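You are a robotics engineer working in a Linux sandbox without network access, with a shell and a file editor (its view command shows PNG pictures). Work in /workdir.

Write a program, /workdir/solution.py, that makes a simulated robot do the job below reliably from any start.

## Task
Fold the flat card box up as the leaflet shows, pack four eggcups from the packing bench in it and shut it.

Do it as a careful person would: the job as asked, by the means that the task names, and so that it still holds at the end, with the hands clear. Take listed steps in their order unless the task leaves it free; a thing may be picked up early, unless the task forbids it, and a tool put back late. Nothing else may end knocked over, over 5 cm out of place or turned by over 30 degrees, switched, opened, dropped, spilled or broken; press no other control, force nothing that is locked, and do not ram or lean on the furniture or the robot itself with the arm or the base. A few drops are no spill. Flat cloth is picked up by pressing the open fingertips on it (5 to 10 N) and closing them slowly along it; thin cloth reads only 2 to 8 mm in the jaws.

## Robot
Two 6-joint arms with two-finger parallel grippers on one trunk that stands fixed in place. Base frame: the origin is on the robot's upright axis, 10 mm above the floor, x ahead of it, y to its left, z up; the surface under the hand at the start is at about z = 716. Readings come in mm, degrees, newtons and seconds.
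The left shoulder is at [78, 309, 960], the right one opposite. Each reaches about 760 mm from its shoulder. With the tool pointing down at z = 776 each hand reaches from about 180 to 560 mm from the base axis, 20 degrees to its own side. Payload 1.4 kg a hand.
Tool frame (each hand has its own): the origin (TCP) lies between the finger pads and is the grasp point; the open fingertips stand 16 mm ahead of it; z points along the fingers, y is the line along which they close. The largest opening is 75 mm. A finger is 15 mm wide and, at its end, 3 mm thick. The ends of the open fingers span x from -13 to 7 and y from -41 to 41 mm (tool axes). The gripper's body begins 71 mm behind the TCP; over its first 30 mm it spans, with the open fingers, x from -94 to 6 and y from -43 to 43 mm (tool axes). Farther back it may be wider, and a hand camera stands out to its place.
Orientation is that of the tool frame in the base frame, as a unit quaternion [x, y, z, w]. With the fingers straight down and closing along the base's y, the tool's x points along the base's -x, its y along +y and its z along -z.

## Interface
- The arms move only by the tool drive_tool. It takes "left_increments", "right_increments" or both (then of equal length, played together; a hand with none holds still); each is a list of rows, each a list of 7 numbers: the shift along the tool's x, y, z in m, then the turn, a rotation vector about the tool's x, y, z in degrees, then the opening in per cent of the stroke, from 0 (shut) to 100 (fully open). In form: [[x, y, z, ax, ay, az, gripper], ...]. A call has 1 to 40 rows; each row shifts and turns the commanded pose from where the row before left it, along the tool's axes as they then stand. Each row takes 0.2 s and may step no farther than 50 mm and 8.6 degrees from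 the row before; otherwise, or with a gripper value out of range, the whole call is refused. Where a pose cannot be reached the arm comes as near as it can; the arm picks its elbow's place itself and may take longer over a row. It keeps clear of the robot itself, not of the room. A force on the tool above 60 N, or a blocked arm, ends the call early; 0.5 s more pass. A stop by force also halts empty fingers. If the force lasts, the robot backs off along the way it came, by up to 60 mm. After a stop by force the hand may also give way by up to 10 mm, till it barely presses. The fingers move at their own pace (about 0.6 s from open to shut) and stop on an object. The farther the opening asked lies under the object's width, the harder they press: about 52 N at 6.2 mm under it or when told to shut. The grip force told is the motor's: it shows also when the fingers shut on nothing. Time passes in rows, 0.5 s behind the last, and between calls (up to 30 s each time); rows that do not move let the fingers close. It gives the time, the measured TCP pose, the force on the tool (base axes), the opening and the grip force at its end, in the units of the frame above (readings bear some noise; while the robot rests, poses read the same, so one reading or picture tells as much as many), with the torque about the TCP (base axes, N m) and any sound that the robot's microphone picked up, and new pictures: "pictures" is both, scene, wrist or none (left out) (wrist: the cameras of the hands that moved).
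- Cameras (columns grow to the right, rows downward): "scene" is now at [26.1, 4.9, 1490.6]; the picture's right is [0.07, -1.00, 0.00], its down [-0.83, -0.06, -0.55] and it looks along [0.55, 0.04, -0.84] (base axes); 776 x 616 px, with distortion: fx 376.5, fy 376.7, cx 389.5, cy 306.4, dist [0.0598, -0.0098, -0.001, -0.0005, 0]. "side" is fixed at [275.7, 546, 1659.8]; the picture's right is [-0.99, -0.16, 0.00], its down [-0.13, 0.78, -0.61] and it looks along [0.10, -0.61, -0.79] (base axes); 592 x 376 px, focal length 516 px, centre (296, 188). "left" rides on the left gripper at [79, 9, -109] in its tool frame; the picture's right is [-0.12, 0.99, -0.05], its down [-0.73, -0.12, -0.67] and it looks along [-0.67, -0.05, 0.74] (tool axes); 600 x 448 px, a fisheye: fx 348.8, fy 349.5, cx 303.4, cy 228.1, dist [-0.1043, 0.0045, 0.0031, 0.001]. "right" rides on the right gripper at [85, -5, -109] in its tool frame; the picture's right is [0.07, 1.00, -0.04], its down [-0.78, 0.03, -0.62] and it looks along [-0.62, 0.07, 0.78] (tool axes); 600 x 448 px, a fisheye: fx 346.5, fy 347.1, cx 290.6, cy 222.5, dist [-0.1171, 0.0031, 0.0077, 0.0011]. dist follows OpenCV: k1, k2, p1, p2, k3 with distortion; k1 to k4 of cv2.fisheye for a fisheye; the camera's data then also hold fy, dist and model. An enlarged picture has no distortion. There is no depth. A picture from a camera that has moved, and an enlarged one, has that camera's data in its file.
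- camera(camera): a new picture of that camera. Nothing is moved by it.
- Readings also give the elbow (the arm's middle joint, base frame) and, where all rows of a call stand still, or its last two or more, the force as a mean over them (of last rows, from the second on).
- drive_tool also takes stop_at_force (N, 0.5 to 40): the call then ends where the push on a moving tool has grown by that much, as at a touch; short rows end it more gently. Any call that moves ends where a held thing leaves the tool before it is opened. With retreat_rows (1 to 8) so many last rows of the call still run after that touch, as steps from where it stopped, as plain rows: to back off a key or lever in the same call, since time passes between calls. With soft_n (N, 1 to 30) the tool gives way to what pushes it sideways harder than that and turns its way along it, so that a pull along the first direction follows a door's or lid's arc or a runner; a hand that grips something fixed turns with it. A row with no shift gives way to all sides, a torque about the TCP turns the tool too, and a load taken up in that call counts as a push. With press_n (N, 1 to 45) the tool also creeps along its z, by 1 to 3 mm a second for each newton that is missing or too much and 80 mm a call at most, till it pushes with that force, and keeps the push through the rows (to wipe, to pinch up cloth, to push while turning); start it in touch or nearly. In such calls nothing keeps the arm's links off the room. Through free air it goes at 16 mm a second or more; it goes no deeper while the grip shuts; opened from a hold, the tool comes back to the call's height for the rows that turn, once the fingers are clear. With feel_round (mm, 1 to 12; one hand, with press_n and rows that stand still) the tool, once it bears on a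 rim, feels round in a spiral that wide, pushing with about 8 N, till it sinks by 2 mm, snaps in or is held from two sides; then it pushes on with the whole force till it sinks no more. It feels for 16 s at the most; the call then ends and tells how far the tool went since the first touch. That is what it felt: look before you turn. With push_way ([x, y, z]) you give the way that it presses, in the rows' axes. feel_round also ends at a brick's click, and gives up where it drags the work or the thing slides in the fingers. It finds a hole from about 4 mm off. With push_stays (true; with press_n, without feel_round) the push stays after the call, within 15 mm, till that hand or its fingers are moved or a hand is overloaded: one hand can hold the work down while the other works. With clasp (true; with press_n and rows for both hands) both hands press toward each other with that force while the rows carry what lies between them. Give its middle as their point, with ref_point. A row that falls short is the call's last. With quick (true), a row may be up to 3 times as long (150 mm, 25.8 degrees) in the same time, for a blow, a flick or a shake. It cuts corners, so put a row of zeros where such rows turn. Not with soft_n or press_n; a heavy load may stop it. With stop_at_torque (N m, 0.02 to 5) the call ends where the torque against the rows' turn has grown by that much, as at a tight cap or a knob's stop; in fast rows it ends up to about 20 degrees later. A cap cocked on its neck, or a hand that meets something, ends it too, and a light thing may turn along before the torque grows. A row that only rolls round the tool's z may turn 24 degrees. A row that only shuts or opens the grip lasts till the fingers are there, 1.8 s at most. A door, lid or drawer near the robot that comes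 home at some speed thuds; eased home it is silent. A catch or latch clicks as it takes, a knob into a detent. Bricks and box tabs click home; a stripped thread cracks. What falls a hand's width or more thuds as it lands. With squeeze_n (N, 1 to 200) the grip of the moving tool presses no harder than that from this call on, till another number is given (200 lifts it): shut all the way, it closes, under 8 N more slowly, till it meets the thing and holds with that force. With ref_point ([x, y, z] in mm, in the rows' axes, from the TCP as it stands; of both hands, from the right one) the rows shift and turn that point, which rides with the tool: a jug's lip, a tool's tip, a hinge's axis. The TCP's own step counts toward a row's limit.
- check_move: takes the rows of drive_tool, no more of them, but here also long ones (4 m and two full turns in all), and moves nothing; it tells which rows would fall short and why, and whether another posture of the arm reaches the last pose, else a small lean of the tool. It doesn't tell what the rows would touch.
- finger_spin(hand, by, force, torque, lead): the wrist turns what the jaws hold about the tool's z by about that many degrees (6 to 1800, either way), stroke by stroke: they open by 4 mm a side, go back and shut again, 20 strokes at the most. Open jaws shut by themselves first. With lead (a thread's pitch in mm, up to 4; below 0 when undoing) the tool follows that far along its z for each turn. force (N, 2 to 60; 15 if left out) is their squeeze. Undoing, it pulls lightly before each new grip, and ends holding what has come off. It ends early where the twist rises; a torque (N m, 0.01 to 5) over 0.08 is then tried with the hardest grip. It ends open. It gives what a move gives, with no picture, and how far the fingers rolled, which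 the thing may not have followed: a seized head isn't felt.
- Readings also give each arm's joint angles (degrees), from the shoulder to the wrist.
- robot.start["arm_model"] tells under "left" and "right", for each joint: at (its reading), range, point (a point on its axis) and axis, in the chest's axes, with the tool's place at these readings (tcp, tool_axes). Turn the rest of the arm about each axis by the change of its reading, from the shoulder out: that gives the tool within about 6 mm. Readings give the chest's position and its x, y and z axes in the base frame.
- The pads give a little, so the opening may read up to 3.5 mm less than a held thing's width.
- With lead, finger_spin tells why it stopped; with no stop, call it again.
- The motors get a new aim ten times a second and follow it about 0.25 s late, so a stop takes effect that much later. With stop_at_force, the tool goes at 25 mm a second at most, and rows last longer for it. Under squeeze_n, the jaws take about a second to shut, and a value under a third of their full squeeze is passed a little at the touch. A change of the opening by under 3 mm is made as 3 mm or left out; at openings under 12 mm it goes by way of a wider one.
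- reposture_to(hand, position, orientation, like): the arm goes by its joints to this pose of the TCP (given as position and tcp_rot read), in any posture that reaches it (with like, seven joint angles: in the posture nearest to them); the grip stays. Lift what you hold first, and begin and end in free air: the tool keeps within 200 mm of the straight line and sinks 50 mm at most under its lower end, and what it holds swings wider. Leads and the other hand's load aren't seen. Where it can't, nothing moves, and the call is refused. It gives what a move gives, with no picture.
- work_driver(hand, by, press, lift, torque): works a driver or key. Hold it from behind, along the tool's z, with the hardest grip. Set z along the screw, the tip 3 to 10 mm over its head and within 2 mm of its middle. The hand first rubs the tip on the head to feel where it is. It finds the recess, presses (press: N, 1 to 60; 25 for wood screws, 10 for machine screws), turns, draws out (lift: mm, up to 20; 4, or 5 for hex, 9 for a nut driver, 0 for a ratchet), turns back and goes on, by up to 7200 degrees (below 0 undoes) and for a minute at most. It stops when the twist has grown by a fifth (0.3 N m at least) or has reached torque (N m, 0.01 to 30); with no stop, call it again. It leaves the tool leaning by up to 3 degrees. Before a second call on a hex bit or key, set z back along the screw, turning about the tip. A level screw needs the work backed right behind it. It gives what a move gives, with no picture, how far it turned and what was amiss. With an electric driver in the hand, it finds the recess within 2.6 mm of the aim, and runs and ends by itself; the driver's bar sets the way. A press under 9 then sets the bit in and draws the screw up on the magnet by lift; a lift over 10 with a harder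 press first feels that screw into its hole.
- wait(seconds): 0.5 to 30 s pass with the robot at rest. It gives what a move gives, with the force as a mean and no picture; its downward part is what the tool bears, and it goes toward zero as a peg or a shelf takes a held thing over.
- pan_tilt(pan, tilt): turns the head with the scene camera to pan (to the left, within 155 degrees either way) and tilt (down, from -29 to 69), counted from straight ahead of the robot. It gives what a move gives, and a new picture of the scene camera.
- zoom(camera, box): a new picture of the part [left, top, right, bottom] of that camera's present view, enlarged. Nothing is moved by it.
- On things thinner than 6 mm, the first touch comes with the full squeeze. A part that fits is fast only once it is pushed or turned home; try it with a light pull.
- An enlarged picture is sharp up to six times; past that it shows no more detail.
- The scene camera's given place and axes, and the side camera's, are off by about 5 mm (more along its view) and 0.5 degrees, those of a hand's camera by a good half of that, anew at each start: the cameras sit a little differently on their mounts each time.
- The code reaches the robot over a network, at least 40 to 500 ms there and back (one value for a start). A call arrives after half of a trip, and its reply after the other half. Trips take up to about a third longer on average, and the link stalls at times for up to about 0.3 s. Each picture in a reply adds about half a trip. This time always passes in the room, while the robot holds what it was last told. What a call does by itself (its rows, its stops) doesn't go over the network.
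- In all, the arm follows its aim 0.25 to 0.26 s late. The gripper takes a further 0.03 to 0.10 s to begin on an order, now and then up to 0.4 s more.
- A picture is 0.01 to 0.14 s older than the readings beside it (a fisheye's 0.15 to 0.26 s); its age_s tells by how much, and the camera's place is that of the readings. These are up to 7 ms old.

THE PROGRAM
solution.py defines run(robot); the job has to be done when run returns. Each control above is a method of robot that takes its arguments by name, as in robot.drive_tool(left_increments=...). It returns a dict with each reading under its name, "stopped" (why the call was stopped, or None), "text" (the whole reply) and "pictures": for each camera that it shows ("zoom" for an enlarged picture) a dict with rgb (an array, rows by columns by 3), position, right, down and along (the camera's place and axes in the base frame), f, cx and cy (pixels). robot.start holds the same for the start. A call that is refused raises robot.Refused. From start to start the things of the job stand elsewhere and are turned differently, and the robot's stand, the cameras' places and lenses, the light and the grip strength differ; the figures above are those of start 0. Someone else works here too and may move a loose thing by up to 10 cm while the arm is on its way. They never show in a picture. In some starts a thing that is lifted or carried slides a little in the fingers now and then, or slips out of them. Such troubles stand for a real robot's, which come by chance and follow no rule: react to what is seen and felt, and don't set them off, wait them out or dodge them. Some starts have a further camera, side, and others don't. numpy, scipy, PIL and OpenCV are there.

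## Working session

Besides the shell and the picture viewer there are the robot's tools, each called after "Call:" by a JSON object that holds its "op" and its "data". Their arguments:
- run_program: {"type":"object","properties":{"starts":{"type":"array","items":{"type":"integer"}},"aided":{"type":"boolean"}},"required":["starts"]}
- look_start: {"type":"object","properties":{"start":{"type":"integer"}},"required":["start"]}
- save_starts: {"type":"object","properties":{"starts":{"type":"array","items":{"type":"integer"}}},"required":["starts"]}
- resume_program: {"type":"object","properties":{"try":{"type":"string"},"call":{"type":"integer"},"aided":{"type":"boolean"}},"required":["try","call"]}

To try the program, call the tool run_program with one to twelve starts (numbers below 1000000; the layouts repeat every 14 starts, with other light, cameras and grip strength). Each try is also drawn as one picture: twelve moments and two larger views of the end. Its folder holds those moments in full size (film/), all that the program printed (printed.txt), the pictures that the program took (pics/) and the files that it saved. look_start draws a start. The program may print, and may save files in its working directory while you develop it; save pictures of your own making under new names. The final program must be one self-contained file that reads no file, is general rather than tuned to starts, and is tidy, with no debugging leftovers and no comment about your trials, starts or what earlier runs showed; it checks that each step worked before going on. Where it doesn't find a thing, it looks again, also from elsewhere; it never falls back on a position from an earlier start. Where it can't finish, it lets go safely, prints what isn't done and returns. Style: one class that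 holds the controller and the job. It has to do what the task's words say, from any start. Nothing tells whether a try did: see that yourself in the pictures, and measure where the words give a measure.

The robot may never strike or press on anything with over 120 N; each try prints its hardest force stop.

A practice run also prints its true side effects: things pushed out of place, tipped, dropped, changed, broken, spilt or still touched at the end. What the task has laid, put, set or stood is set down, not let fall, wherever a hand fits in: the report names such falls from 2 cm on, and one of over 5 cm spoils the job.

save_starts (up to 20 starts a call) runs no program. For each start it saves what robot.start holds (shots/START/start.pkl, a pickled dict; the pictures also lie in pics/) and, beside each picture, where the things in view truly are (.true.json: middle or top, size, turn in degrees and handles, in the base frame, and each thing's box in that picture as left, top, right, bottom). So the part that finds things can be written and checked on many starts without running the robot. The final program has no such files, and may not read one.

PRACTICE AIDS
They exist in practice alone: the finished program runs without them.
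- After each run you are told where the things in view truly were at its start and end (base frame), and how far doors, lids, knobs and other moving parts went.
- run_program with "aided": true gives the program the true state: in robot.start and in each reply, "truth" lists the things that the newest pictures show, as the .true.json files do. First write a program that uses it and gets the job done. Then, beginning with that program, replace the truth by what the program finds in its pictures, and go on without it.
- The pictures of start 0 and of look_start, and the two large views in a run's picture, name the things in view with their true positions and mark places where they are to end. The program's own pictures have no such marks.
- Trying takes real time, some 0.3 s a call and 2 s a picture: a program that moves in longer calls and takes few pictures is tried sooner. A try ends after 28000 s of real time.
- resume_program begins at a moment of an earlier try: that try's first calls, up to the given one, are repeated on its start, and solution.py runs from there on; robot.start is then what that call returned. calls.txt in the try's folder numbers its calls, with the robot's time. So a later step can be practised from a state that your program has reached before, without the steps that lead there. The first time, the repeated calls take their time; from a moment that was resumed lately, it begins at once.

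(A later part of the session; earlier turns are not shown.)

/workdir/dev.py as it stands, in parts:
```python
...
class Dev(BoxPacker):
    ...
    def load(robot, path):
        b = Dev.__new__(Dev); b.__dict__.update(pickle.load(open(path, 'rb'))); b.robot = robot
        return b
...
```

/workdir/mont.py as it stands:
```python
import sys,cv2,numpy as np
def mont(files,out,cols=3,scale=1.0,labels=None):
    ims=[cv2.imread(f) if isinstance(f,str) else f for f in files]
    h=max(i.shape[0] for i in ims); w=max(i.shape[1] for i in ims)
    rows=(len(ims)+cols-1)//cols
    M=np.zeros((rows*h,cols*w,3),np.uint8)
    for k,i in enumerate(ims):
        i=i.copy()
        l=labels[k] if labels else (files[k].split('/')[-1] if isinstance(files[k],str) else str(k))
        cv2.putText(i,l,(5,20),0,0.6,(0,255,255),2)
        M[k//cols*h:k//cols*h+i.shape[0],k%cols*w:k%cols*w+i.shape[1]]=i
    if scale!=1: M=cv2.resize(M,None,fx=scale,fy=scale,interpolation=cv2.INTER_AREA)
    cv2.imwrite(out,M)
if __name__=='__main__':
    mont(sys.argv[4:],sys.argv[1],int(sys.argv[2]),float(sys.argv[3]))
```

```bash
cd /workdir && cat src/d_see.py src/e_act.py src/f_job.py
```

```text
    # ------------------------------------------------------------------ the estimate

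    def frames(self, state=None):
        """For each panel, the turn and shift that take points of the flat blank to the room."""
        state = self.state if state is None else state
        frames = {"floor": (turn(state[BOX[3]] * EZ), state[BOX[:3]])}
        for name in CREASES:
            parent, pivot, axis, _ = PANELS[name]
            pivot, step = np.array([*pivot, THICK / 2]), turn(np.array([*axis, 0]) * state[FOLD[name]])
            axes, shift = frames[parent]
            frames[name] = (axes @ step, shift + axes @ (pivot - step @ pivot))
        return frames

    def spot(self, x, y, z=0.0):
        """A point of the box frame in the room."""
        return self.state[BOX[:3]] + turn(self.state[BOX[3]] * EZ) @ [x, y, z]

    def shoot(self, camera, box=None):
        """A new picture, with what is needed to tell where it was truly taken from."""
        if box is None:
            picture = self.call("camera", camera=camera)["pictures"][camera]
        else:
            picture = self.call("zoom", camera=camera, box=[int(v) for v in box])["pictures"]["zoom"]
        place = np.array(picture["position"], float)
        axes = Rotation.from_matrix(np.array([picture["right"], picture["down"], picture["along"]]).T).as_matrix()
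        picture = dict(picture, camera=camera, told=(place, axes))
        if camera in HANDS:
            tcp, tool = self.read_pose(camera)
            picture.update(q=self.posture(camera), told=(tool.T @ (place - tcp), tool.T @ axes))
        picture["arms"] = {hand: (self.posture(hand), self.reply[hand + "_opening"]) for hand in HANDS}
        return picture

    def eye(self, picture):
        """A picture's true place and axes, and how these shift and turn with the unknowns."""
        camera, (place, axes) = picture["camera"], picture["told"]
        error = self.state[MOUNT[camera]] + self.state[JITTER]
        place, axes = place + axes @ error[:3], axes @ turn(error[3:])
        slopes = np.zeros((6, UNKNOWNS))
        if camera in HANDS:
            tcp, tool = self.true_pose(camera, picture["q"])
            place, axes = tcp + tool @ place, tool @ axes
            slopes[:, ARM[camera]] = self.error_slopes(camera, picture["q"], place)
        slopes[:, MOUNT[camera]] = slopes[:, JITTER] = np.kron(np.eye(2), axes)
        return place, axes, slopes

    def pixels(self, picture, points):
        place, axes, _ = self.eye(picture)
        return project(picture, (points - place) @ axes)

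    def pixel_slopes(self, picture, points, owners=None):
        """How the pixels of points move with the unknowns (points by 2 by unknowns); owners names their panels."""
        place, axes, slopes = self.eye(picture)
        rays = points - place
        lens = np.stack([project(picture, (rays + e / 2) @ axes) - project(picture, (rays - e / 2) @ axes)
                         for e in np.eye(3)], -1)
        moves = np.radians(np.cross(rays[:, :, None], slopes[None, 3:], axis=1)) - slopes[:3]
        if owners is not None:
            moves[:, :, BOX[:3]] += np.eye(3)
            moves[:, :, BOX[3]] += np.radians(np.cross(EZ, points - self.state[BOX[:3]]))
            for name, (turned, shift) in list(self.frames().items())[1:]:
                riders = np.isin(owners, branch(name))
                pivot, axis = turned @ [*PANELS[name][1], THICK / 2] + shift, turned @ [*PANELS[name][2], 0]
                moves[riders, :, FOLD[name]] = np.radians(np.cross(axis, points[riders] - pivot))
        return lens @ moves

    def correct(self, prior, slopes, misses, weights):
        """One step from the present estimate to the best fit of prior and misses; gives the doubt that is left."""
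        root = np.linalg.cholesky(self.doubt + 1e-9 * np.eye(UNKNOWNS))
        scaled = (slopes * np.sqrt(weights)[:, None]) @ root
        doubt = root @ np.linalg.inv(np.eye(UNKNOWNS) + scaled.T @ scaled) @ root.T
        self.state = prior + doubt @ slopes.T @ (weights * (misses + slopes @ (self.state - prior)))
        return (doubt + doubt.T) / 2

    def forget(self, unknowns, spreads, values=None):
        self.doubt[unknowns], self.doubt[:, unknowns] = 0, 0
        self.doubt[unknowns, unknowns] = np.square(spreads)
        if values is not None:
            self.state[unknowns] = values

    def arm_balls(self, picture):
        """The balls of both arms that may hide things in a picture."""
        if "balls" not in picture:
            balls = [self.balls(hand, q, grip, self.true_pose(hand, q)) for hand, (q, grip) in picture["arms"].items()]
            picture["balls"] = np.vstack([b[:24] if hand == picture["camera"] else b for hand, b in zip(HANDS, balls)])
        return picture["balls"]

    def behind_arms(self, picture, place, points):
        balls = self.arm_balls(picture)
        centres, reach = balls[:, :3] - place, np.linalg.norm(points - place, axis=1)[:, None]
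        along = unit(points - place) @ centres.T
        return ((np.sum(centres ** 2, 1) - along ** 2 < (1.15 * balls[:, 3] + 3) ** 2)
                & (along > 0) & (along < reach + 10)).any(1)

    def outline(self, picture, place, state, names=PANELS):
        """The card's edges in view, where a face that looks upward ends: points, the ways off it, and panels."""
        frames, folds = self.frames(state), np.r_[state[list(FOLD.values())], 90]
        points, outs, tangents, owners = [], [], [], []
        for name in EDGES.keys() & names:
            (middle, out, crease), (axes, shift) = EDGES[name], frames[name]
            sharp = np.abs(folds[crease]) > 40
            middle, out = middle[sharp] @ axes.T + shift, out[sharp] @ axes.T
            face = axes[:, 2] * np.sign((place - shift - THICK / 2 * axes[:, 2]) @ axes[:, 2]) + 0 * out
            on_end = (np.sum((place - middle) * out, 1) > 0) & (out[:, 2] > face[:, 2]) & (out[:, 2] > 0.3)
            for chosen, side, way in ((~on_end & (face[:, 2] > 0.3), 1, out), (on_end, 1, face), (on_end, -1, -face)):
                points.append((middle + side * THICK / 2 * face)[chosen])
                outs.append(way[chosen])
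                tangents.append(np.cross(out, face)[chosen])
                owners += [name] * chosen.sum()
        points, outs, tangents, owners = np.vstack(points), np.vstack(outs), np.vstack(tangents), np.array(owners)
        hidden = self.behind_arms(picture, place, points)
        for i, (name, (axes, shift)) in enumerate(frames.items()):
            start, end = (points + 0.4 * outs - shift) @ axes, (place - shift) @ axes
            for level in (0, THICK):
                t = (level - start[:, 2]) / (end[2] - start[:, 2] + 1e-9)
                hidden |= (t > 1e-3) & (t < 1) & (panel_at(start + t[:, None] * (end - start)) == i) & (owners != name)
        return points[~hidden], outs[~hidden], tangents[~hidden], owners[~hidden]

    def edge_pixels(self, picture, state=None, names=PANELS):
        """The edges in view as points, panels, pixels and the picture's directions from light to dark."""
        place, axes, _ = self.eye(picture)
        points, outs, tangents, owners = self.outline(picture, place, self.state if state is None else state, names)
        at, off, along = (project(picture, (points + step - place) @ axes) for step in (0, outs, tangents))
        across = unit((along - at)[:, ::-1] * (1, -1))
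        across *= np.sign(np.sum((off - at) * across, 1))[:, None]
        inside = ((at > 4) & (at < np.array(picture["rgb"].shape[1::-1]) - 5)).all(1)
        inside &= unit(points - place) @ axes[:, 2] > 0.6
        return points[inside], owners[inside], at[inside], across[inside]

    @staticmethod
    def lightness(picture, blur):
        return np.log(cv2.GaussianBlur(picture["rgb"][..., 0].astype(np.float32), (0, 0), blur) + 40)

    def fit(self, picture):
        """Corrects the estimate by the card's edges in a picture; gives how many were found, of how many."""
        self.forget(JITTER, np.repeat((0.8, 0.2) if picture["camera"] in HANDS else (0.2, 0.02), 3), 0)
        light, prior = self.lightness(picture, 0.9), self.state.copy()
        for span in (24, 16, 10, 6, 4, 3):
            points, owners, at, across = self.edge_pixels(picture)
            if len(points) < 20:
                self.state = prior
                return 0, len(points)
            slopes = np.einsum("ni,niu->nu", across, self.pixel_slopes(picture, points, owners))
            limit = np.minimum(span, 3 + 3 * np.sqrt(np.sum(slopes @ self.doubt * slopes, 1)))
            steps = np.arange(-span - 1.5, span + 1.6, 0.25)
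            profile = np.exp(sample(light, at[:, None] + steps[:, None] * across[:, None]))
            drop = np.nan_to_num(profile[:, :-12] - profile[:, 12:]) * (np.abs(steps[6:-6]) <= limit[:, None])
            misses = steps[6:-6][drop.argmax(1)]
            found = (drop.max(1) > 12) & (np.abs(misses) < limit - 0.3)
            guess, left = self.state, misses
            for scale in (span, span / 2, span / 4, span / 4):
                self.state = guess
                doubt = self.correct(prior, slopes, misses, found / (1 + (left / scale) ** 2) ** 2 / (2 * scale) ** 2)
                left = misses - slopes @ (self.state - guess)
        good = int(np.sum(found & (np.abs(left) < 1.5)))
        self.last = (at + misses[:, None] * across, found & (np.abs(left) < 1.5), at, self.state[JITTER].copy())
        if good < max(20, 0.4 * len(points)):
            self.state = prior
            return 0, len(points)
        self.doubt, self.state[JITTER] = doubt, 0
        return good, len(points)

    def gauge_mount(self, hand):
        """Corrects a hand camera's place on its bracket by where it sees the fingertips over the card."""
        whole = self.shoot(hand)
        for side in (1, -1):
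            tcp, tool = self.true_pose(hand, whole["q"])
            apex = (tcp + tool @ [6.5, side * (self.reply[hand + "_opening"] / 2 + 1.5), TIP[2]])[None]
            picture = self.shoot(hand, np.tile(self.pixels(whole, apex)[0], 2) + (-52, -39, 52, 39))
            light = cv2.GaussianBlur(picture["rgb"][..., 0], (0, 0), 2)
            _, labels = cv2.connectedComponents(np.uint8(light < np.mean(np.percentile(light, (3, 70)))))
            rows, columns = np.nonzero(labels == np.bincount(labels[-1], minlength=2)[1:].argmax() + 1)
            if len(rows) < 2000 or rows.min() < 5:
                continue
            seen = np.array([columns[rows < rows.min() + 15].mean(), rows.min()])
            slopes = self.pixel_slopes(picture, apex)[0]
            slopes[:, np.r_[ARM[hand], JITTER]] = 0
            self.doubt = self.correct(self.state, slopes, seen - self.pixels(picture, apex)[0], np.full(2, 1 / 16))

    def bench_map(self, picture, lift=0.0):
        """The picture as seen from straight above; the pixel at row r and column c shows MAP_ORIGIN + 2 (r, c)."""
        x, y = np.meshgrid(MAP_ORIGIN[0] + 2.0 * np.arange(400), MAP_ORIGIN[1] + 2.0 * np.arange(800), indexing="ij")
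        at = self.pixels(picture, np.stack([x, y, np.full_like(x, self.state[BOX[2]] + lift)], -1)).astype(np.float32)
        return cv2.remap(picture["rgb"].astype(np.float32), at[..., 0], at[..., 1], cv2.INTER_LINEAR)

    def find_blank(self, picture):
        """Sets the box's place to where the flat blank's shape best fits a light, yellow patch; gives that fit."""
        view = self.bench_map(picture)
        yellow = cv2.copyMakeBorder(np.clip(1.5 * view[..., 0] - view[..., 2] - 0.3 * view[..., 1], 0, None),
                                    170, 170, 170, 170, cv2.BORDER_REPLICATE)
        grid = np.stack(np.meshgrid(*[2.0 * np.arange(-190, 191)] * 2, indexing="ij"), -1).reshape(-1, 2)
        best = 0
        for angle in np.arange(-60, 60.1, 2.5):
            shape = np.float32(panel_at(grid @ turn(angle * EZ)[:2, :2]) >= 0).reshape(381, 381)
            kernel = shape - cv2.GaussianBlur(shape, (0, 0), 6)
            _, score, _, at = cv2.minMaxLoc(cv2.matchTemplate(yellow, 2 * kernel / np.abs(kernel).sum(), cv2.TM_CCORR))
            if score > best:
                best, self.state[BOX[[0, 1, 3]]] = score, (*MAP_ORIGIN + 2 * (np.array(at[::-1]) + 20), angle)
        self.forget(BOX[[0, 1, 3]], (30, 30, 5))
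        return best

    def overview(self):
        """An enlarged picture of the box from the head."""
        corners = np.array([axes @ [*p, 0] + shift for name, (axes, shift) in self.frames().items()
                            for p in PANELS[name][3]])
        at = self.pixels(self.scene, corners)
        half = max(np.ptp(at, axis=0) / (2, 1.6)) + 22
        return self.shoot("scene", np.tile((at.min(0) + at.max(0)) / 2, 2) + half * np.array([-1, -0.8, 1, 0.8]))

    # ------------------------------------------------------------------ ways of the hands

    def way(self, point, axes, grip=None, force=(0, 0, 0), at=(0, 0, 0)):
        """A way that is given in the box frame; the force acts at an offset from the fingertips' middle."""
        box = turn(self.state[BOX[3]] * EZ)
        return Way(self.spot(*point), box @ axes, grip, np.r_[box @ force, box @ np.cross(at, force)])

    def local(self, point):
        return turn(-self.state[BOX[3]] * EZ) @ (point - self.state[BOX[:3]])

    def obstacles(self):
        """Small balls that cover the box, and larger ones for the things about it."""
        balls = list(self.things)
        for name, (axes, shift) in self.frames().items():
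            corners = np.array([(*p, THICK / 2) for p in PANELS[name][3]]) @ axes.T + shift
            for a, b in zip(corners, np.roll(corners, 1, 0)):
                balls += [(*p, THICK / 2) for p in np.linspace(a, b, 2 + int(np.linalg.norm(b - a) / 12))]
        return np.array(balls)

    def margin(self, hand, ways, obstacles, least=-np.inf):
        """The least room that an arm has at these ways, in its joints and from all that is about it."""
        other = self.balls(OTHER[hand], self.goal[OTHER[hand]], self.grip[OTHER[hand]])
        q, room = None, np.inf
        for way in ways:
            q, miss = self.solve(hand, way.point, way.axes, q, self.chain)
            if miss > 1:
                return -50 - miss
            balls = self.balls(hand, q, self.grip[hand] if way.grip is None else way.grip)
            body = np.delete(balls, [0, 1, 2, 9, 10, 11], 0)
            rooms = np.array([1.2 * np.abs(self.model[hand]["range"] - q[:, None]).min() - 6, 0.6 * (q[2] - 25),
                              (body[:, 2] - body[:, 3]).min() - self.state[BOX[2]] + 4, self.gap(body, obstacles) + 6,
                              self.trunk_gap(balls) / 2 - 3, self.gap(balls, other) / 2 - 3])
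            room = min(room, -4 * np.log(np.exp(-rooms / 4).sum()))
            if room <= least:
                break
        return room

    def choose(self, hand, options, ways, ample=15):
        """The first option whose ways leave the arm ample room, or else the one that leaves it the most."""
        obstacles, best, most = self.obstacles(), None, -np.inf
        for option in options:
            room = self.margin(hand, ways(option), obstacles, most)
            if room > most:
                best, most = option, room
            if room > ample:
                break
        self.room = most
        return best

    @staticmethod
    def pointings(hand, *pushes):
        """Tool axes for a shut hand that comes from its own side; first those whose fingers overhang least."""
        side = -1 if hand == "left" else 1
        edges = np.array([(x, y, -1) for x in (0, -0.89) for y in (-0.19, 0.19)])

        def overhang(axes):
            rising = edges @ axes.T
            return max(0, *(np.max(rising @ heading(push) / rising[:, 2]) for push in pushes))

        return sorted((down(side * toward + yaw, lean, side * toward) for lean in (25, 35, 15)
                       for toward in range(15, 121, 15) for yaw in (0, -25, 25, -50, 50, -75, 75)), key=overhang)

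    def here(self, hand):
        return Way(*self.tip(hand, self.goal[hand]), self.grip[hand], self.force[hand])

    def above(self, way, height=SAFE):
        return way._replace(point=np.r_[way.point[:2], max(way.point[2], self.state[BOX[2]] + height)], force=FREE)

    def rise(self, hand, height=SAFE):
        way = self.here(hand)
        self.move({hand: [way._replace(force=way.force / 2), way._replace(force=FREE), self.above(way, height)]})

    def visit(self, hand, way, height=SAFE):
        """Takes a hand up, over and down to a way."""
        if self.here(hand).point[2] < self.state[BOX[2]] + height - 5:
            self.rise(hand, height)
        self.swing({hand: self.above(way, height)})
        self.move({hand: [way]})

    def retire(self, hand):
        """Takes a hand out of the other's way and out of the head's view."""
        side = 1 if hand == "left" else -1
        self.rise(hand)
        self.swing({hand: Way(np.array([200, side * 560, self.state[BOX[2]] + 230]), down(side * 60))})

    def hold(self, hand, x, y, force=24):
        """Pins the card to the bench with shut fingers."""
        side = -1 if hand == "left" else 1
        axes = down(side * -5, 35, side * 45)
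        self.visit(hand, self.way((x, y, 15), axes, 0))
        self.move({hand: [self.way((x, y, THICK + 3), axes, 0, (0, 0, -share * force))
                          for share in (0, 0.2, 0.5, 1)]}, 6)

    # ------------------------------------------------------------------ creases

    def prise(self, hand, crease, out, width, top=50):
        """Pinches a flat panel's edge against a finger that stands behind its crease, and rolls it up."""
        inner = width - 66

        def jaws(option, x, z, grip, press=0.0, share=0.9, lift=0.0):
            flip, tilt, along = option
            axes = (turn(np.degrees(np.arctan2(z - THICK, x - inner)) * heading(out - 90))
                    @ down(out + 90 * flip, tilt, out + 90 * flip))
            half = (heading(out) * (x - inner) + EZ * (z - THICK)) / 2
            foot = np.r_[crease, THICK + lift + 7 * np.sin(np.radians(abs(tilt)))]
            return self.way(foot + along * heading(out + 90) + inner * heading(out) + half, axes, grip,
                            (0, 0, -press), -share * half)

        def arc(option, angle, grip=0, press=PRESS):
            return jaws(option, *width * heading(angle)[:2], grip, press)

        option = self.choose(hand, [(f, t, a) for f in (1, -1) for t in (0, 10, 20, 30) for a in (0, -25, 25)],
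                             lambda o: [arc(o, 0, STROKE), arc(o, top, STROKE), self.above(arc(o, 0, STROKE))], 6)
        wide = inner + STROKE
        self.visit(hand, jaws(option, wide, 0, STROKE, lift=12))
        self.move({hand: [jaws(option, wide, 0, STROKE, *load)
                          for load in ((0, 0), (6, 0.3), (PRESS / 2, 0.5), (PRESS, 0.6), (PRESS, 0.6))]}, 6)
        self.move({hand: [jaws(option, width, 0, 0, PRESS, 0.6)] * 5}, 2, squeeze_n=SQUEEZE)
        self.tell("g %.1f" % self.reply[hand + "_opening"], hand)
        self.move({hand: [arc(option, angle) for angle in np.linspace(0, top, 15)[1:]]})
        self.tell("g %.1f" % self.reply[hand + "_opening"], hand)
        held = self.reply[hand + "_opening"]
        end = arc(option, top, STROKE, PRESS / 3)
        end = end._replace(point=end.point + 8 * end.axes[:, 1] * np.sign(end.axes[2, 1]))
        self.move({hand: [end] * 3 + [end._replace(point=end.point + 10 * EZ, force=FREE),
                                      jaws(option, wide, 0, STROKE, lift=60)]}, squeeze_n=200)
        return held

    def bend(self, hand, crease, out, width, start, top, press=16):
        """Pushes a panel that stands at start over to top, presses it and lets it come back slowly."""
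        reach = 0.62 * width

        def finger(axes, angle, push=0.0, press=0.0):
            radial = turn(angle * heading(out - 90)) @ heading(out)
            normal = np.cross(heading(out - 90), radial)
            if angle < 90:
                point = width * radial + 7 * heading(out)
                point[2] = np.interp(angle, (start + 10, 80), (5, reach))
                normal = -heading(out)
            else:
                point = reach * radial - 5.5 * normal + EZ * THICK / 2
            return self.way(np.r_[crease, 0] + point, axes, 0, push * normal - press * EZ)

        axes = self.choose(hand, self.pointings(hand, out + 180),
                           lambda a: [finger(a, top), finger(a, start), self.above(finger(a, start))], 8)
        first = finger(axes, start)
        self.visit(hand, first._replace(point=first.point + 8 * heading(out + self.state[BOX[3]])))
        way = finger(axes, start, 2)
        for angle in np.linspace(start + 10, 90, 4):
            way = self.insist(hand, finger(axes, angle)._replace(force=way.force), tries=2 if angle < 90 else 4)
            self.tell("a %.0f %s" % (angle, self.local(way.point)), hand)
        push = np.linalg.norm(way.force[:2]) / 100
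        self.move({hand: [finger(axes, a, push * (a + 10)) for a in np.arange(95, top, 6)]
                   + [finger(axes, top, push * top, share * max(0, press - push * top)) for share in (0, 0.5, 1, 1)]})
        self.tell("bent", hand)
        self.move({hand: [finger(axes, a, push * max(0, a - KEEP * top) / (1 - KEEP)) for a in np.arange(top, 65, -5)]})
        self.rise(hand)

    # ------------------------------------------------------------------ carrying

    def drag(self, hand, grasp, place):
        """Presses two fingertips on the card at grasp and slides the box to place (x, y, turn)."""
        start = self.state[BOX].copy()
        end = np.array([*place[:2], start[2], place[2]])

        def fingers(axes, share, press=0.0, lift=0.0):
            self.state[BOX] = start + share * (end - start)
            way = self.way((*grasp, THICK + 7 * abs(axes[2, 0]) + lift), axes, STROKE, (0, 0, -press))
            self.state[BOX] = start
            return way

        axes = self.choose(hand, [down(yaw, lean, yaw) for yaw in range(-90, 91, 15) for lean in (0, 10, 20, 30)],
                           lambda a: [self.above(fingers(a, 0)), fingers(a, 0), fingers(a, 1)])
        self.visit(hand, fingers(axes, 0, lift=12))
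        pull = np.r_[2.5 * unit(fingers(axes, 1).point - fingers(axes, 0).point), 0, 0, 0]
        self.move({hand: [fingers(axes, 0, press) for press in (0, 5, 10, 10)]}, 6)
        ways = [fingers(axes, share, 10) for share in (0.1, 1)]
        self.move({hand: [way._replace(force=way.force + pull) for way in ways] + [ways[1]]}, 10)
        self.rise(hand)
        self.state[BOX] = end

    def carry(self, hand, cup, place):
        """Takes the eggcup that stands at cup and sets it down at place."""
        base = self.model[hand]["point"][0]

        def jaws(option, foot, grip):
            yaw = bearing(foot - base) + option[0]
            return Way(foot + 10 * EZ + 4 * heading(yaw), down(yaw, option[1], yaw), grip)

        option = self.choose(hand, [(yaw, lean) for yaw in range(-60, 61, 20) for lean in (0, 10, 20, 30, 38)],
                             lambda o: [w for foot in (cup, place)
                                        for w in (jaws(o, foot, STROKE), self.above(jaws(o, foot, STROKE)))])
        self.visit(hand, jaws(option, cup, STROKE))
        self.move({hand: [jaws(option, cup, 0)] * 3}, squeeze_n=15)
        self.visit(hand, jaws(option, place + 10 * EZ, 0))
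        self.move({hand: [jaws(option, place - 2 * EZ, 0)]}, 4)
        self.move({hand: [jaws(option, place - 2 * EZ, STROKE)] * 2}, squeeze_n=200)
        self.rise(hand)

    # ------------------------------------------------------------------ the job

    def calibrate(self, hand, spots):
        """Learns an arm's errors from pictures of the flat blank, taken over these spots in various postures."""
        side, obstacles, chance = -1 if hand == "left" else 1, self.obstacles(), np.random.default_rng(0)
        for x, y in spots:
            for _ in range(60):
                toward = side * chance.uniform(0, 130)
                axes = down(toward + chance.uniform(-80, 80), chance.uniform(10, 45), toward)
                way = self.way((x, y, SAFE), axes, STROKE)
                if self.margin(hand, [way], obstacles) > 10:
                    self.swing({hand: way})
                    self.fit(self.shoot(hand))
                    break
```

```bash
cd /workdir && cat dev.py e4.py e5.py build.sh dry.py lg.sh show.sh ed.py; sed -n '/^def main/,$p' runs/021_start4/solution.py; ls runs; ls runs/021_start4 | head -30; ls shots/4 shots/4/pics
```

```text
import pickle, os, time, traceback
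np.set_printoptions(precision=1, suppress=True, linewidth=200)
LOG = open('log.txt', 'a')
def log(*a): print(*a, file=LOG, flush=True)
NAMES = {'left side': 'far side', 'right side': 'near side', 'front wall': 'front', 'wall top': 'rim', 'inner wall': 'inner', 'back wall': 'back', 'lid': 'lid', 'lid flap': 'flap',
         'left front ear': 'far front ear', 'right front ear': 'near front ear', 'left back ear': 'far back ear', 'right back ear': 'near back ear', 'left lid wing': 'far wing', 'right lid wing': 'near wing'}
def short(n): return ''.join(w[0] for w in n.split()).upper() if ' ' in n else n
class Dev(BoxPacker):
    ncall = 0; npic = 0
    def call(self, control, **k):
        self.ncall += 1
        r = BoxPacker.call(self, control, **k)
        self.note(r)
        for line in r['text'].split('\n'):
            if not line.startswith(('t:', 'left_', 'right_', 'chest', 'head', 'left joints', 'right joints')) and control not in ('camera', 'zoom'): log('   >>', self.ncall, line[:300])
        return r
    def note(self, r):
        if not hasattr(self, 'T'): self.T = {}
        self.fresh = set()
        for t in r.get('truth', []):
            if t['name'].startswith('flat'):
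                n = NAMES.get(t['name'][14:], t['name'][14:]); self.T[n] = t; self.fresh.add(n)
    def truth(self, *names):
        if '' not in self.T: return ''
        b = self.T['']
        return 'T[%d %d %d %d t%d] ' % (*b['centre'], b['yaw'] % 360 - 180, b['tilt']) + ' '.join('%s=%.0f%s' % (short(n), self.T[n]['now'], '' if n in self.fresh else '?') for n in (names or CREASES) if n in self.T and (names or abs(self.T[n]['now']) > 1))
    def choose(self, hand, options, ways, *a):
        o = BoxPacker.choose(self, hand, options, ways, *a)
        log('   choose', hand, o if not isinstance(o, np.ndarray) else 'yaw %.0f lean %.0f toward %.0f' % (bearing(np.cross(o[:, 1], EZ) - o[:, 0]), np.degrees(np.arccos(-o[2, 2])), bearing(o[:, 2])), 'room %.0f' % self.room)
        return o
    def fit(self, p):
        r = BoxPacker.fit(self, p)
        log('   fit', self.ncall, p['camera'], r, self.state[BOX], 'jit', self.last[3] * [1, 1, 1, 10, 10, 10] if r[0] else '')
        return r
    def gauge_mount(self, hand):
        BoxPacker.gauge_mount(self, hand); log('   mount', hand, self.state[MOUNT[hand]])
    def tell(self, tag, hand, *names):
        log(self.ncall, tag, hand[0], self.local(self.tip(hand)[0]), 'F', turn(-self.state[BOX[3]] * EZ) @ self.felt(hand), self.truth(*names))
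    def shoot(self, camera, box=None):
        p = BoxPacker.shoot(self, camera, box)
        cv2.imwrite('p%03d_%s.jpg' % (self.ncall, camera), p['rgb'][..., ::-1], [1, 92])
        pickle.dump((dict(p, rgb=cv2.imencode('.png', p['rgb'])[1]), self.dump()), open('p%03d.pkl' % self.ncall, 'wb'))
        return p
    def dump(self): return {k: ({a: b for a, b in v.items() if a != 'pictures'} if k == 'reply' else v) for k, v in self.__dict__.items() if k not in ('robot', 'last')}
    def save(self, tag):
        pickle.dump(self.dump(), open('ck_%s.pkl' % tag, 'wb')); log('== checkpoint', tag, 'call', self.ncall, 't', self.reply['t'], self.truth())
    @staticmethod
    def load(robot, path):
        b = Dev.__new__(Dev); b.__dict__.update(pickle.load(open(path, 'rb'))); b.robot = robot
        return b
    def play(self, tracks, **o):
        n = len(next(iter(tracks.values()))); g = 999; tg = 999
        for k in list(range(0, n, 3)) + [n - 1]:
            B = [self.balls(h, *(tracks[h][k][:2] if h in tracks else (self.goal[h], self.grip[h]))) for h in HANDS]
            g = min(g, self.gap(*B)); tg = min(tg, *map(self.trunk_gap, B))
        if g < 15 or tg < 12: log('   !! gap %.0f trunk %.0f' % (g, tg))
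        BoxPacker.play(self, tracks, **o)
def run(robot):
    try: main(robot)
    except Exception: log(traceback.format_exc(limit=-4))
def W(b,x,y,z,yaw,lean=0,toward=0,g=None,F=(0,0,0),at=(0,0,0)):
    th=b.state[BOX[3]]
    return Way(b.spot(x,y,z),down(yaw+th,lean,toward+th),g,np.r_[turn(th*EZ)@np.array(F,float),turn(th*EZ)@np.cross(at,F)])
def snap(b,cam='scene',at=(0,0,30),half=230):
    if not hasattr(b,'sc'): b.sc={k:v for k,v in b.shoot('scene').items() if k!='rgb'}
    u=b.pixels(b.sc,b.spot(*at)); h=half*b.sc['f']/np.linalg.norm(b.spot(*at)-b.sc['position'])
    return b.shoot('scene',[u[0]-h,u[1]-h*.79,u[0]+h,u[1]+h*.79])
def side(b,box=None):
    r=b.call('camera',camera='side')['pictures']['side'] if box is None else b.call('zoom',camera='side',box=box)['pictures']['zoom']
    cv2.imwrite('p%03d_side.jpg'%b.ncall,r['rgb'][...,::-1])
def truebox(b):
    T=b.T; M={'near side':(-81.5,0),'far side':(81.5,0),'front':(0,86.5),'back':(0,-86.5)}
    ks=[k for k in M if k in b.fresh]
    A=np.array([M[k] for k in ks]+[(0,0)]);B=np.array([T[k]['pivot'][:2] for k in ks]+[T['']['centre'][:2]])
    a=A-A.mean(0);c=B-B.mean(0); th=np.degrees(np.arctan2(np.sum(a[:,0]*c[:,1]-a[:,1]*c[:,0]),np.sum(a*c))) if len(ks)>1 else T['']['yaw']%360-180
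    return np.r_[B.mean(0)-turn(th*EZ)[:2,:2]@A.mean(0),th]
def sync(b): b.state[BOX[[0,1,3]]]=truebox(b)
def look(b):
    for n in CREASES:
        if n in b.T: b.state[FOLD[n]]=b.T[n]['now']
    b.forget(BOX[[0,1,3]],(6,6,2)); BoxPacker.fit(b,b.overview())
def main(robot):
    b=Dev.load(robot,'/workdir/runs/021_start4/ck_a.pkl')
    b.visit('left',b.way((0,60,140),down(-60,20,-60),75)); b.shoot('left')
    b.hold('left',0,-160)
    b.visit('right',b.way((0,-280,130),down(70,15,70),75)); b.shoot('right')
    hand='right'
    for tag,x,z in (('card',0,3),('bench',-135,0)):
      for t in (0,25):
        A=down(90,t,90); zz=z+7*np.sin(np.radians(t)); y=-235 if x==0 else -330
        b.visit(hand,b.way((x,y,12),A,0)); b.move({hand:[b.way((x,y,zz),A,0,(0,0,-6))]*2},5); o=[]
        for d in (15,30,45,60):
            b.move({hand:[b.way((x,y-d,zz),A,0,(0,0,-6))]},4); o.append(np.r_[b.local(b.tip(hand)[0])[1]-y,b.felt(hand)[1:]])
        log(tag,t,*o,b.truth())
    b.rise(hand); look(b)
    def trial(name,crease,out,width,flip,tilt,over=2,N=24):
        def jaws(g,a,off=0,press=0.,share=1.,lift=0.,over=0.):
            outer=np.r_[crease,lift+7*np.sin(np.radians(tilt))]+heading(out)*(width*np.cos(np.radians(a))+off)+EZ*width*np.sin(np.radians(a))
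            roll=turn((np.degrees(np.arcsin((width*np.sin(np.radians(a))-3)/g))-over)*heading(out-90)); half=roll@heading(out)*g/2
            return b.way(outer-half-EZ*np.radians(over)*g*share,roll@down(out+90*flip,tilt,out+90*flip),g,(0,0,-press),-share*half)
        b.visit(hand,jaws(75,0,6,lift=12),40)
        b.move({hand:[jaws(75,0,6,0,0,over=over),jaws(75,0,6,4,0,over=over)]+[jaws(66,0,-2,4,0,over=over)]*3},5); s='%s f%d t%d g %.1f'%(name,flip,tilt,b.reply['right_opening'])
        p,R=b.tip(hand); tips=[b.local(p+R@[7,k*33,0]) for k in (1,-1)]; s+=' '+str(sorted([(round(float((q[:2]-crease)@heading(out)[:2]),1),round(float(q[2]),1)) for q in tips]))
        b.move({hand:[jaws(66,0,-2,N*k,k*.9,over=over/2) for k in (.4,.7,1,1)]+[jaws(62.5,0,-2,N,.9,over=over/2)]*3},5); s+=' | %.1f %.1f'%(b.reply['right_opening'],b.reply['right_grasp_force'])
        b.move({hand:[jaws(g,a,-2,N,.9) for g,a in ((62.5,0),(59,1),(59,2),(59,4),(59,7),(59,10),(59,13))]},9); s+=' | %.1f %.1f'%(b.reply['right_opening'],b.reply['right_grasp_force'])
        log(s,b.truth(name))
        b.move({hand:[jaws(59,a,-2,N,.9) for a in (8,3,0)]+[jaws(75,0,6,N*k,.9) for k in (1,1,.5,0)]},9)
    for name,org,out,wid,O in (('far wing',(77,-235),0,41.6,((1,20),(1,30),(1,10),(1,20))),('near wing',(-77,-245),180,41.6,((-1,20),(-1,30),(-1,10))),('flap',(0,-299),-90,40,((1,0),(1,20),(1,10)))):
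        for o in O: trial(name,org,out,wid,*o)
        b.rise(hand); look(b)
#!/bin/bash
cd /workdir; cat src/[a-y]_*.py dev.py $1 > solution.py; cat src/[a-y]_*.py > core.py; python3 -c "import ast;ast.parse(open('solution.py').read())"
"""dry run of solution.py with an ideal arm and no vision"""
import os,sys,pickle,numpy as np
os.makedirs('/workdir/tmp/dry',exist_ok=True); os.chdir('/workdir/tmp/dry'); open('log.txt','w').close(); sys.path.insert(0,'/workdir')
import solution as S
from scipy.spatial.transform import Rotation
start=pickle.load(open('/workdir/shots/4/start.pkl','rb'))
class Any(dict):
    def __missing__(s,k): return {'now':20.}
def call(b,control,**k):
    b.ncall+=1; r=dict(start,stopped=None); b.T=Any(); b.fresh=set()
    if hasattr(b,'goal'):
      for h in S.HANDS:
        t,A=b.chain(h,b.goal[h])[:2]; r[h+'_position']=t; r[h+'_tcp_rot']=Rotation.from_matrix(A).as_quat(); r[h+'_joint angles']=np.insert(b.goal[h],2,0); r[h+'_opening']=b.grip[h]
    r['pictures']=dict(start['pictures'],zoom=start['pictures']['scene']); b.reply=r; return r
S.Dev.call=call; S.Dev.shoot=S.BoxPacker.shoot; S.Dev.fit=S.BoxPacker.fit=lambda b,p,*a,**k:(100,100); S.Dev.tell=lambda *a:0; S.Dev.save=lambda *a:0; S.truebox=lambda b:b.state[S.BOX[[0,1,3]]]; S.look=lambda *a,**k:0
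class R: start=start
S.run(R); print(open('log.txt').read())
#!/bin/bash
cd /workdir; d=$(ls -d runs/${1:-}* | tail -1); cat $d/log.txt | tr -s ' ' | sed 's/\[ /[/g; s/ \]/]/g'; date +%T
#!/bin/bash
# show.sh [cols] [scale] [glob]: log of the last run + montage of its pictures
cd /workdir; d=$(ls -d runs/* | tail -1); cat $d/log.txt; python3 mont.py tmp/a.png ${1:-3} ${2:-0.7} $(ls $d/p${3:-*}.jpg)
def sub(f,a,b):
    s=open(f).read(); assert a in s,(f,a); open(f,'w').write(s.replace(a,b))
def main(robot):
    b=Dev(robot)
    b.call('pan_tilt',pan=-5,tilt=62)
    b.gauge_friction()
    for h in HANDS: b.retire(h)
    p=b.shoot('scene'); b.find_blank(p); b.fit(p); b.scene=dict(p,rgb=None); b.fit(b.overview())
    b.visit('right',b.way((0,-60,40),down(30,10,30),75)); b.gauge_mount('right')
    b.calibrate('right',[(0,-60),(40,0),(0,-160)]); b.retire('right')
    b.calibrate('left',[(0,180),(60,180),(-60,180)])
    z=b.state[BOX[2]]; d=b.state[BOX[:2]]-(351.2,-161)
    for c,p in (((448,103),(480,300)),((316,134),(400,320)),((532,34),(560,270)),((262,31),(310,320))):
        b.carry('left',np.r_[c+d,z],np.r_[p,z])
    b.retire('left')
    b.drag('right',(0,-60),(400,0,0)); b.retire('right')
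    b.forget(BOX[[0,1,3]],(15,15,4)); b.fit(b.overview())
    for h,S in (('right',[(0,-300),(-80,-220),(80,-220),(100,-60),(100,60),(0,60),(-100,60),(-100,-60),(0,-140),(0,-300)]),('left',[(0,160),(-100,100),(-100,-20),(0,-160),(100,-60),(100,60),(100,120),(0,60),(0,-80),(0,160)])):
        s=1 if h=='right' else -1
        b.visit(h,b.way((0,-s*60,40),down(s*60,20,s*60),75)); b.gauge_mount(h)
        b.calibrate(h,S); b.retire(h)
    log(b.state[ARM['left']][:15],b.state[ARM['right']][:15],b.state[MOUNT['scene']]); log(truebox(b))
    b.save('a')
    for h in HANDS:
        s=1 if h=='right' else -1
        for x,y,A in ((0,0,down(s*45,15,s*45)),(60,-40,down(s*0,35,s*45)),(-60,40,down(s*95,35,s*95)),(0,-160,down(s*70,25,s*70))):
            b.visit(h,b.way((x,y,20),A,0)); o=[]
            for N in (3,6,12,24):
                b.move({h:[b.way((x,y,5),A,0,(0,0,-N))]*2},5); p,R=b.tip(h)
                C=np.array([p+R@[i,j,0] for i in (-6,7) for j in (-3,3)]); o.append(C[:,2].min()-b.state[BOX[2]]-3)
            log(h,x,y,b.local(p),np.array(o))
            b.move({h:[b.way((x,y,12),A,0)]*2},5); p,R=b.tip(h); C=np.array([p+R@[i,j,0] for i in (-6,7) for j in (-3,3)])
            u=b.pixels(b.scene,p); pic=b.shoot('scene',np.tile(u,2)+(-50,-40,50,40)); im=pic['rgb'][...,::-1].copy()
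            for u in b.pixels(pic,C): cv2.circle(im,tuple(np.int32(u.round())),1,(0,0,255),-1)
            cv2.imwrite('p%03d_tip.jpg'%b.ncall,im[208:408,288:488])
        b.retire(h)
002_start0
003_start0
004_start4
005_start4
006_start4
007_start4
008_start4
009_start4
010_start4
011_start4
012_start4
013_start4
014_start4
015_start4
016_start4
017_start4
018_start4
019_start4
020_start4
021_start4
022_start4
023_start4
024_start4
calls.txt
ck_a.pkl
film
film.png
log.txt
p008.pkl
p008_scene.jpg
p009.pkl
p009_scene.jpg
p012.pkl
p012_right.jpg
p013.pkl
p013_right.jpg
p014.pkl
p014_right.jpg
p016.pkl
p016_right.jpg
p018.pkl
p018_right.jpg
p020.pkl
p020_right.jpg
p024.pkl
p024_left.jpg
p026.pkl
p026_left.jpg
p028.pkl
p028_left.jpg
p074.pkl
p074_scene.jpg
p077.pkl
shots/4:
pics
start.pkl

shots/4/pics:
000_left.json
000_left.png
000_left.true.json
000_right.json
000_right.png
000_right.true.json
000_scene.json
000_scene.png
000_scene.true.json
000_side.json
000_side.png
000_side.true.json
```

```bash
cd /workdir && python3 -c "
import json
for t in json.load(open('shots/4/pics/000_scene.true.json')): print(json.dumps(t)[:420])
"; ls tmp | head -50; cat runs/024_start4/printed.txt | head -20
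```

```text
"time_s"
"things"
a.png
b.png
c.png
dry
o.txt
```

View /workdir/runs/021_start4/film.png

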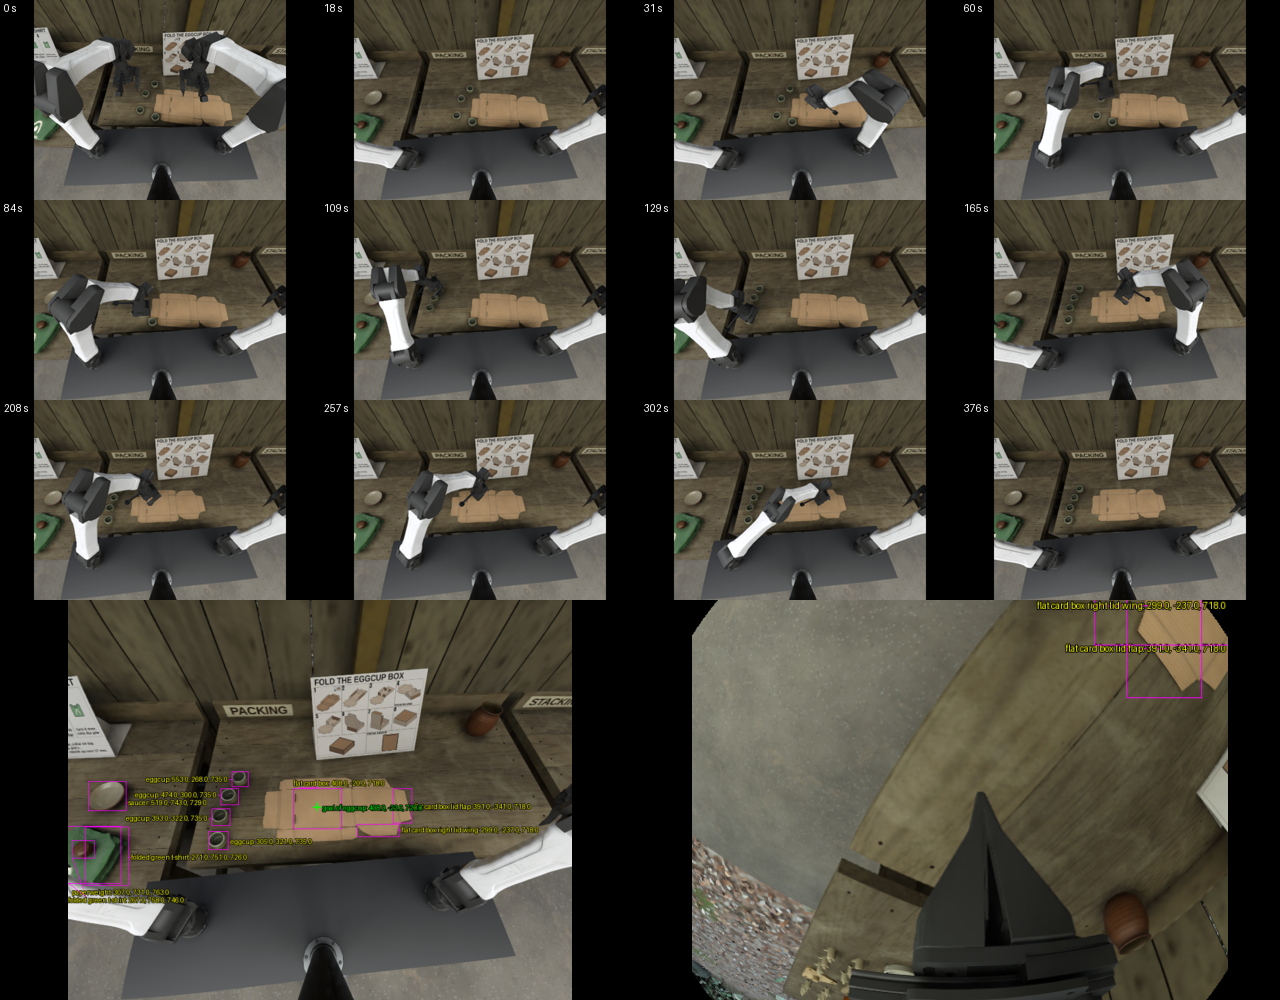

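```bash
cd /workdir && python3 -c "
import json
for t in json.load(open('shots/4/pics/000_scene.true.json'))['things']:
    if t['name'].startswith('flat'): print(json.dumps(t)[:600])
" | cut -c1-520; ls pics | head; ls runs/002_start0 runs/003_start0 | head -40
```

```text
{"name": "flat card box", "centre": [351.0, -161.0, 718.0], "size": [163.0, 173.0, 3.0], "yaw": 171.0, "tilt": 0, "foot_top_z": [717.0, 720.0], "box": [415, 292, 492, 364]}
{"name": "flat card box inside", "top": [351.0, -163.0, 720.0], "size": [136.0, 136.0], "yaw": 171.0}
{"name": "flat card box right side", "centre": [245.0, -144.0, 718.0], "moves": "turns", "axis": [0.16, 0.99, 0.0], "pivot": [271.0, -148.0, 718.0], "now": -0.0, "shut_open": [90.0, 0.0], "box": [414, 354, 491, 385]}
{"name": "flat card box inner wall", "centre": [377.0, 7.0, 718.0], "handles": [[380.0, 23.0, 718.0]], "moves": "turns", "axis": [0.99, -0.16, 0.0], "pivot": [374.0, -18.0, 718.0], "now": -0.0, "shut_open": [90.0, 0.0], "box": [370, 289, 399, 350]}
{"name": "flat card box wall top", "centre": [373.0, -22.0, 718.0], "moves": "turns", "axis": [0.99, -0.16, 0.0], "pivot": [372.0, -25.0, 718.0], "now": -0.0, "shut_open": [90.0, 0.0], "box": [391, 291, 401, 351]}
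{"name": "flat card box right back ear", "centre": [228.0, -255.0, 718.0], "handles": [[229.0, -277.0, 718.0]], "moves": "turns", "axis": [-0.99, 0.16, 0.0], "pivot": [232.0, -226.0, 718.0], "now": 0.0, "shut_open": [90.0, 0.0], "box": [491, 365, 518, 387]}
{"name": "flat card box back wall", "centre": [334.0, -272.0, 718.0], "moves": "turns", "axis": [-0.99, 0.16, 0.0], "pivot": [338.0, -247.0, 718.0], "now": -0.0, "shut_open": [90.0, 0.0], "box": [492, 301, 516, 367]}
{"name": "flat card box right front ear", "centre": [263.0, -33.0, 718.0], "handles": [[271.0, -12.0, 718.0]], "moves": "turns", "axis": [0.99, -0.16, 0.0], "pivot": [258.0, -62.0, 718.0], "now": -0.0, "shut_open": [90.0, 0.0], "box": [389, 352, 416, 375]}
{"name": "flat card box front wall", "centre": [369.0, -50.0, 718.0], "moves": "turns", "axis": [0.99, -0.16, 0.0], "pivot": [365.0, -75.0, 718.0], "now": -0.0, "shut_open": [90.0, 0.0], "box": [392, 289, 421, 354]}
{"name": "flat card box left side", "centre": [457.0, -178.0, 718.0], "moves": "turns", "axis": [-0.16, -0.99, 0.0], "pivot": [432.0, -174.0, 718.0], "now": -0.0, "shut_open": [90.0, 0.0], "box": [422, 275, 491, 300]}
{"name": "flat card box left back ear", "centre": [440.0, -288.0, 718.0], "handles": [[426.0, -308.0, 718.0]], "moves": "turns", "axis": [-0.99, 0.16, 0.0], "pivot": [445.0, -260.0, 718.0], "now": 0.0, "shut_open": [90.0, 0.0], "box": [490, 283, 515, 302]}
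{"name": "flat card box left front ear", "centre": [474.0, -66.0, 718.0], "handles": [[468.0, -42.0, 718.0]], "moves": "turns", "axis": [0.99, -0.16, 0.0], "pivot": [471.0, -96.0, 718.0], "now": -0.0, "shut_open": [90.0, 0.0], "box": [399, 274, 424, 292]}
runs/002_start0:
film
film.png
pics
printed.txt
solution.py

runs/003_start0:
calls.txt
film
film.png
pics
printed.txt
solution.py
```

```bash
cd /workdir && ls runs/002_start0/pics runs/003_start0/pics | head -40; python3 -c "
import pickle
d=pickle.load(open('runs/021_start4/ck_a.pkl','rb'))
for k,v in d['T'].items(): print(k,{a:b for a,b in v.items() if a not in('box','name')})
" 2>&1 | cut -c1-300
```

```text
runs/002_start0/pics:
000_left.json
000_left.png
000_right.json
000_right.png
000_scene.json
000_scene.png
000_side.json
000_side.png

runs/003_start0/pics:
000_left.json
000_left.png
000_right.json
000_right.png
000_scene.json
000_scene.png
000_side.json
000_side.png
002_scene.json
002_scene.png
003_zoom.json
003_zoom.png
004_zoom.json
004_zoom.png
005_zoom.json
005_zoom.png
006_zoom.json
006_zoom.png
007_zoom.json
007_zoom.png
008_zoom.json
008_zoom.png
 {'centre': [397.0, -16.0, 718.0], 'size': [163.0, 173.0, 3.0], 'yaw': 177.0, 'tilt': 0, 'foot_top_z': [717.0, 720.0]}
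inside {'top': [397.0, -17.0, 720.0], 'size': [136.0, 136.0], 'yaw': 177.0}
near side {'centre': [290.0, -11.0, 718.0], 'moves': 'turns', 'axis': [0.05, 1.0, 0.0], 'pivot': [316.0, -12.0, 718.0], 'now': 0.0, 'shut_open': [90.0, 0.0]}
inner {'centre': [405.0, 154.0, 718.0], 'handles': [[406.0, 171.0, 718.0]], 'moves': 'turns', 'axis': [1.0, -0.05, 0.0], 'pivot': [404.0, 129.0, 718.0], 'now': -0.0, 'shut_open': [90.0, 0.0]}
rim {'centre': [404.0, 125.0, 718.0], 'moves': 'turns', 'axis': [1.0, -0.05, 0.0], 'pivot': [404.0, 122.0, 718.0], 'now': 0.0, 'shut_open': [90.0, 0.0]}
near back ear {'centre': [285.0, -122.0, 718.0], 'handles': [[288.0, -144.0, 718.0]], 'moves': 'turns', 'axis': [-1.0, 0.05, 0.0], 'pivot': [285.0, -94.0, 718.0], 'now': 0.0, 'shut_open': [90.0, 0.0]}
back {'centre': [392.0, -128.0, 718.0], 'moves': 'turns', 'axis': [-1.0, 0.05, 0.0], 'pivot': [393.0, -102.0, 718.0], 'now': -0.0, 'shut_open': [90.0, 0.0]}
near front ear {'centre': [295.0, 102.0, 718.0], 'handles': [[301.0, 124.0, 718.0]], 'moves': 'turns', 'axis': [1.0, -0.05, 0.0], 'pivot': [293.0, 73.0, 718.0], 'now': 0.0, 'shut_open': [90.0, 0.0]}
front {'centre': [402.0, 97.0, 718.0], 'moves': 'turns', 'axis': [1.0, -0.05, 0.0], 'pivot': [401.0, 71.0, 718.0], 'now': 0.0, 'shut_open': [90.0, 0.0]}
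far side {'centre': [504.0, -21.0, 718.0], 'moves': 'turns', 'axis': [-0.05, -1.0, 0.0], 'pivot': [478.0, -20.0, 718.0], 'now': 0.0, 'shut_open': [90.0, 0.0]}
far back ear {'centre': [499.0, -132.0, 718.0], 'handles': [[487.0, -154.0, 718.0]], 'moves': 'turns', 'axis': [-1.0, 0.05, 0.0], 'pivot': [501.0, -104.0, 718.0], 'now': 0.0, 'shut_open': [90.0, 0.0]}
far front ear {'centre': [509.0, 92.0, 718.0], 'handles': [[500.0, 115.0, 718.0]], 'moves': 'turns', 'axis': [1.0, -0.05, 0.0], 'pivot': [509.0, 62.0, 718.0], 'now': 0.0, 'shut_open': [90.0, 0.0]}
near wing {'centre': [290.0, -233.0, 718.0], 'handles': [[274.0, -244.0, 718.0]], 'moves': 'turns', 'axis': [0.05, 1.0, 0.0], 'pivot': [310.0, -231.0, 718.0], 'now': 0.0, 'shut_open': [90.0, 0.0]}
flap {'centre': [382.0, -337.0, 718.0], 'handles': [[381.0, -351.0, 718.0]], 'moves': 'turns', 'axis': [-1.0, 0.05, 0.0], 'pivot': [383.0, -316.0, 718.0], 'now': 0.0, 'shut_open': [90.0, 0.0]}
lid {'centre': [387.0, -235.0, 718.0], 'moves': 'turns', 'axis': [-1.0, 0.05, 0.0], 'pivot': [390.0, -153.0, 718.0], 'now': 0.0, 'shut_open': [90.0, 0.0]}
far wing {'centre': [483.0, -243.0, 718.0], 'handles': [[498.0, -255.0, 718.0]], 'moves': 'turns', 'axis': [-0.05, -1.0, 0.0], 'pivot': [464.0, -238.0, 718.0], 'now': 0.0, 'shut_open': [90.0, 0.0]}
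```

```bash
cd /workdir && python3 mont.py tmp/a.png 3 0.6 runs/003_start0/pics/00[3-8]_zoom.png
```

```text
(no output)
```

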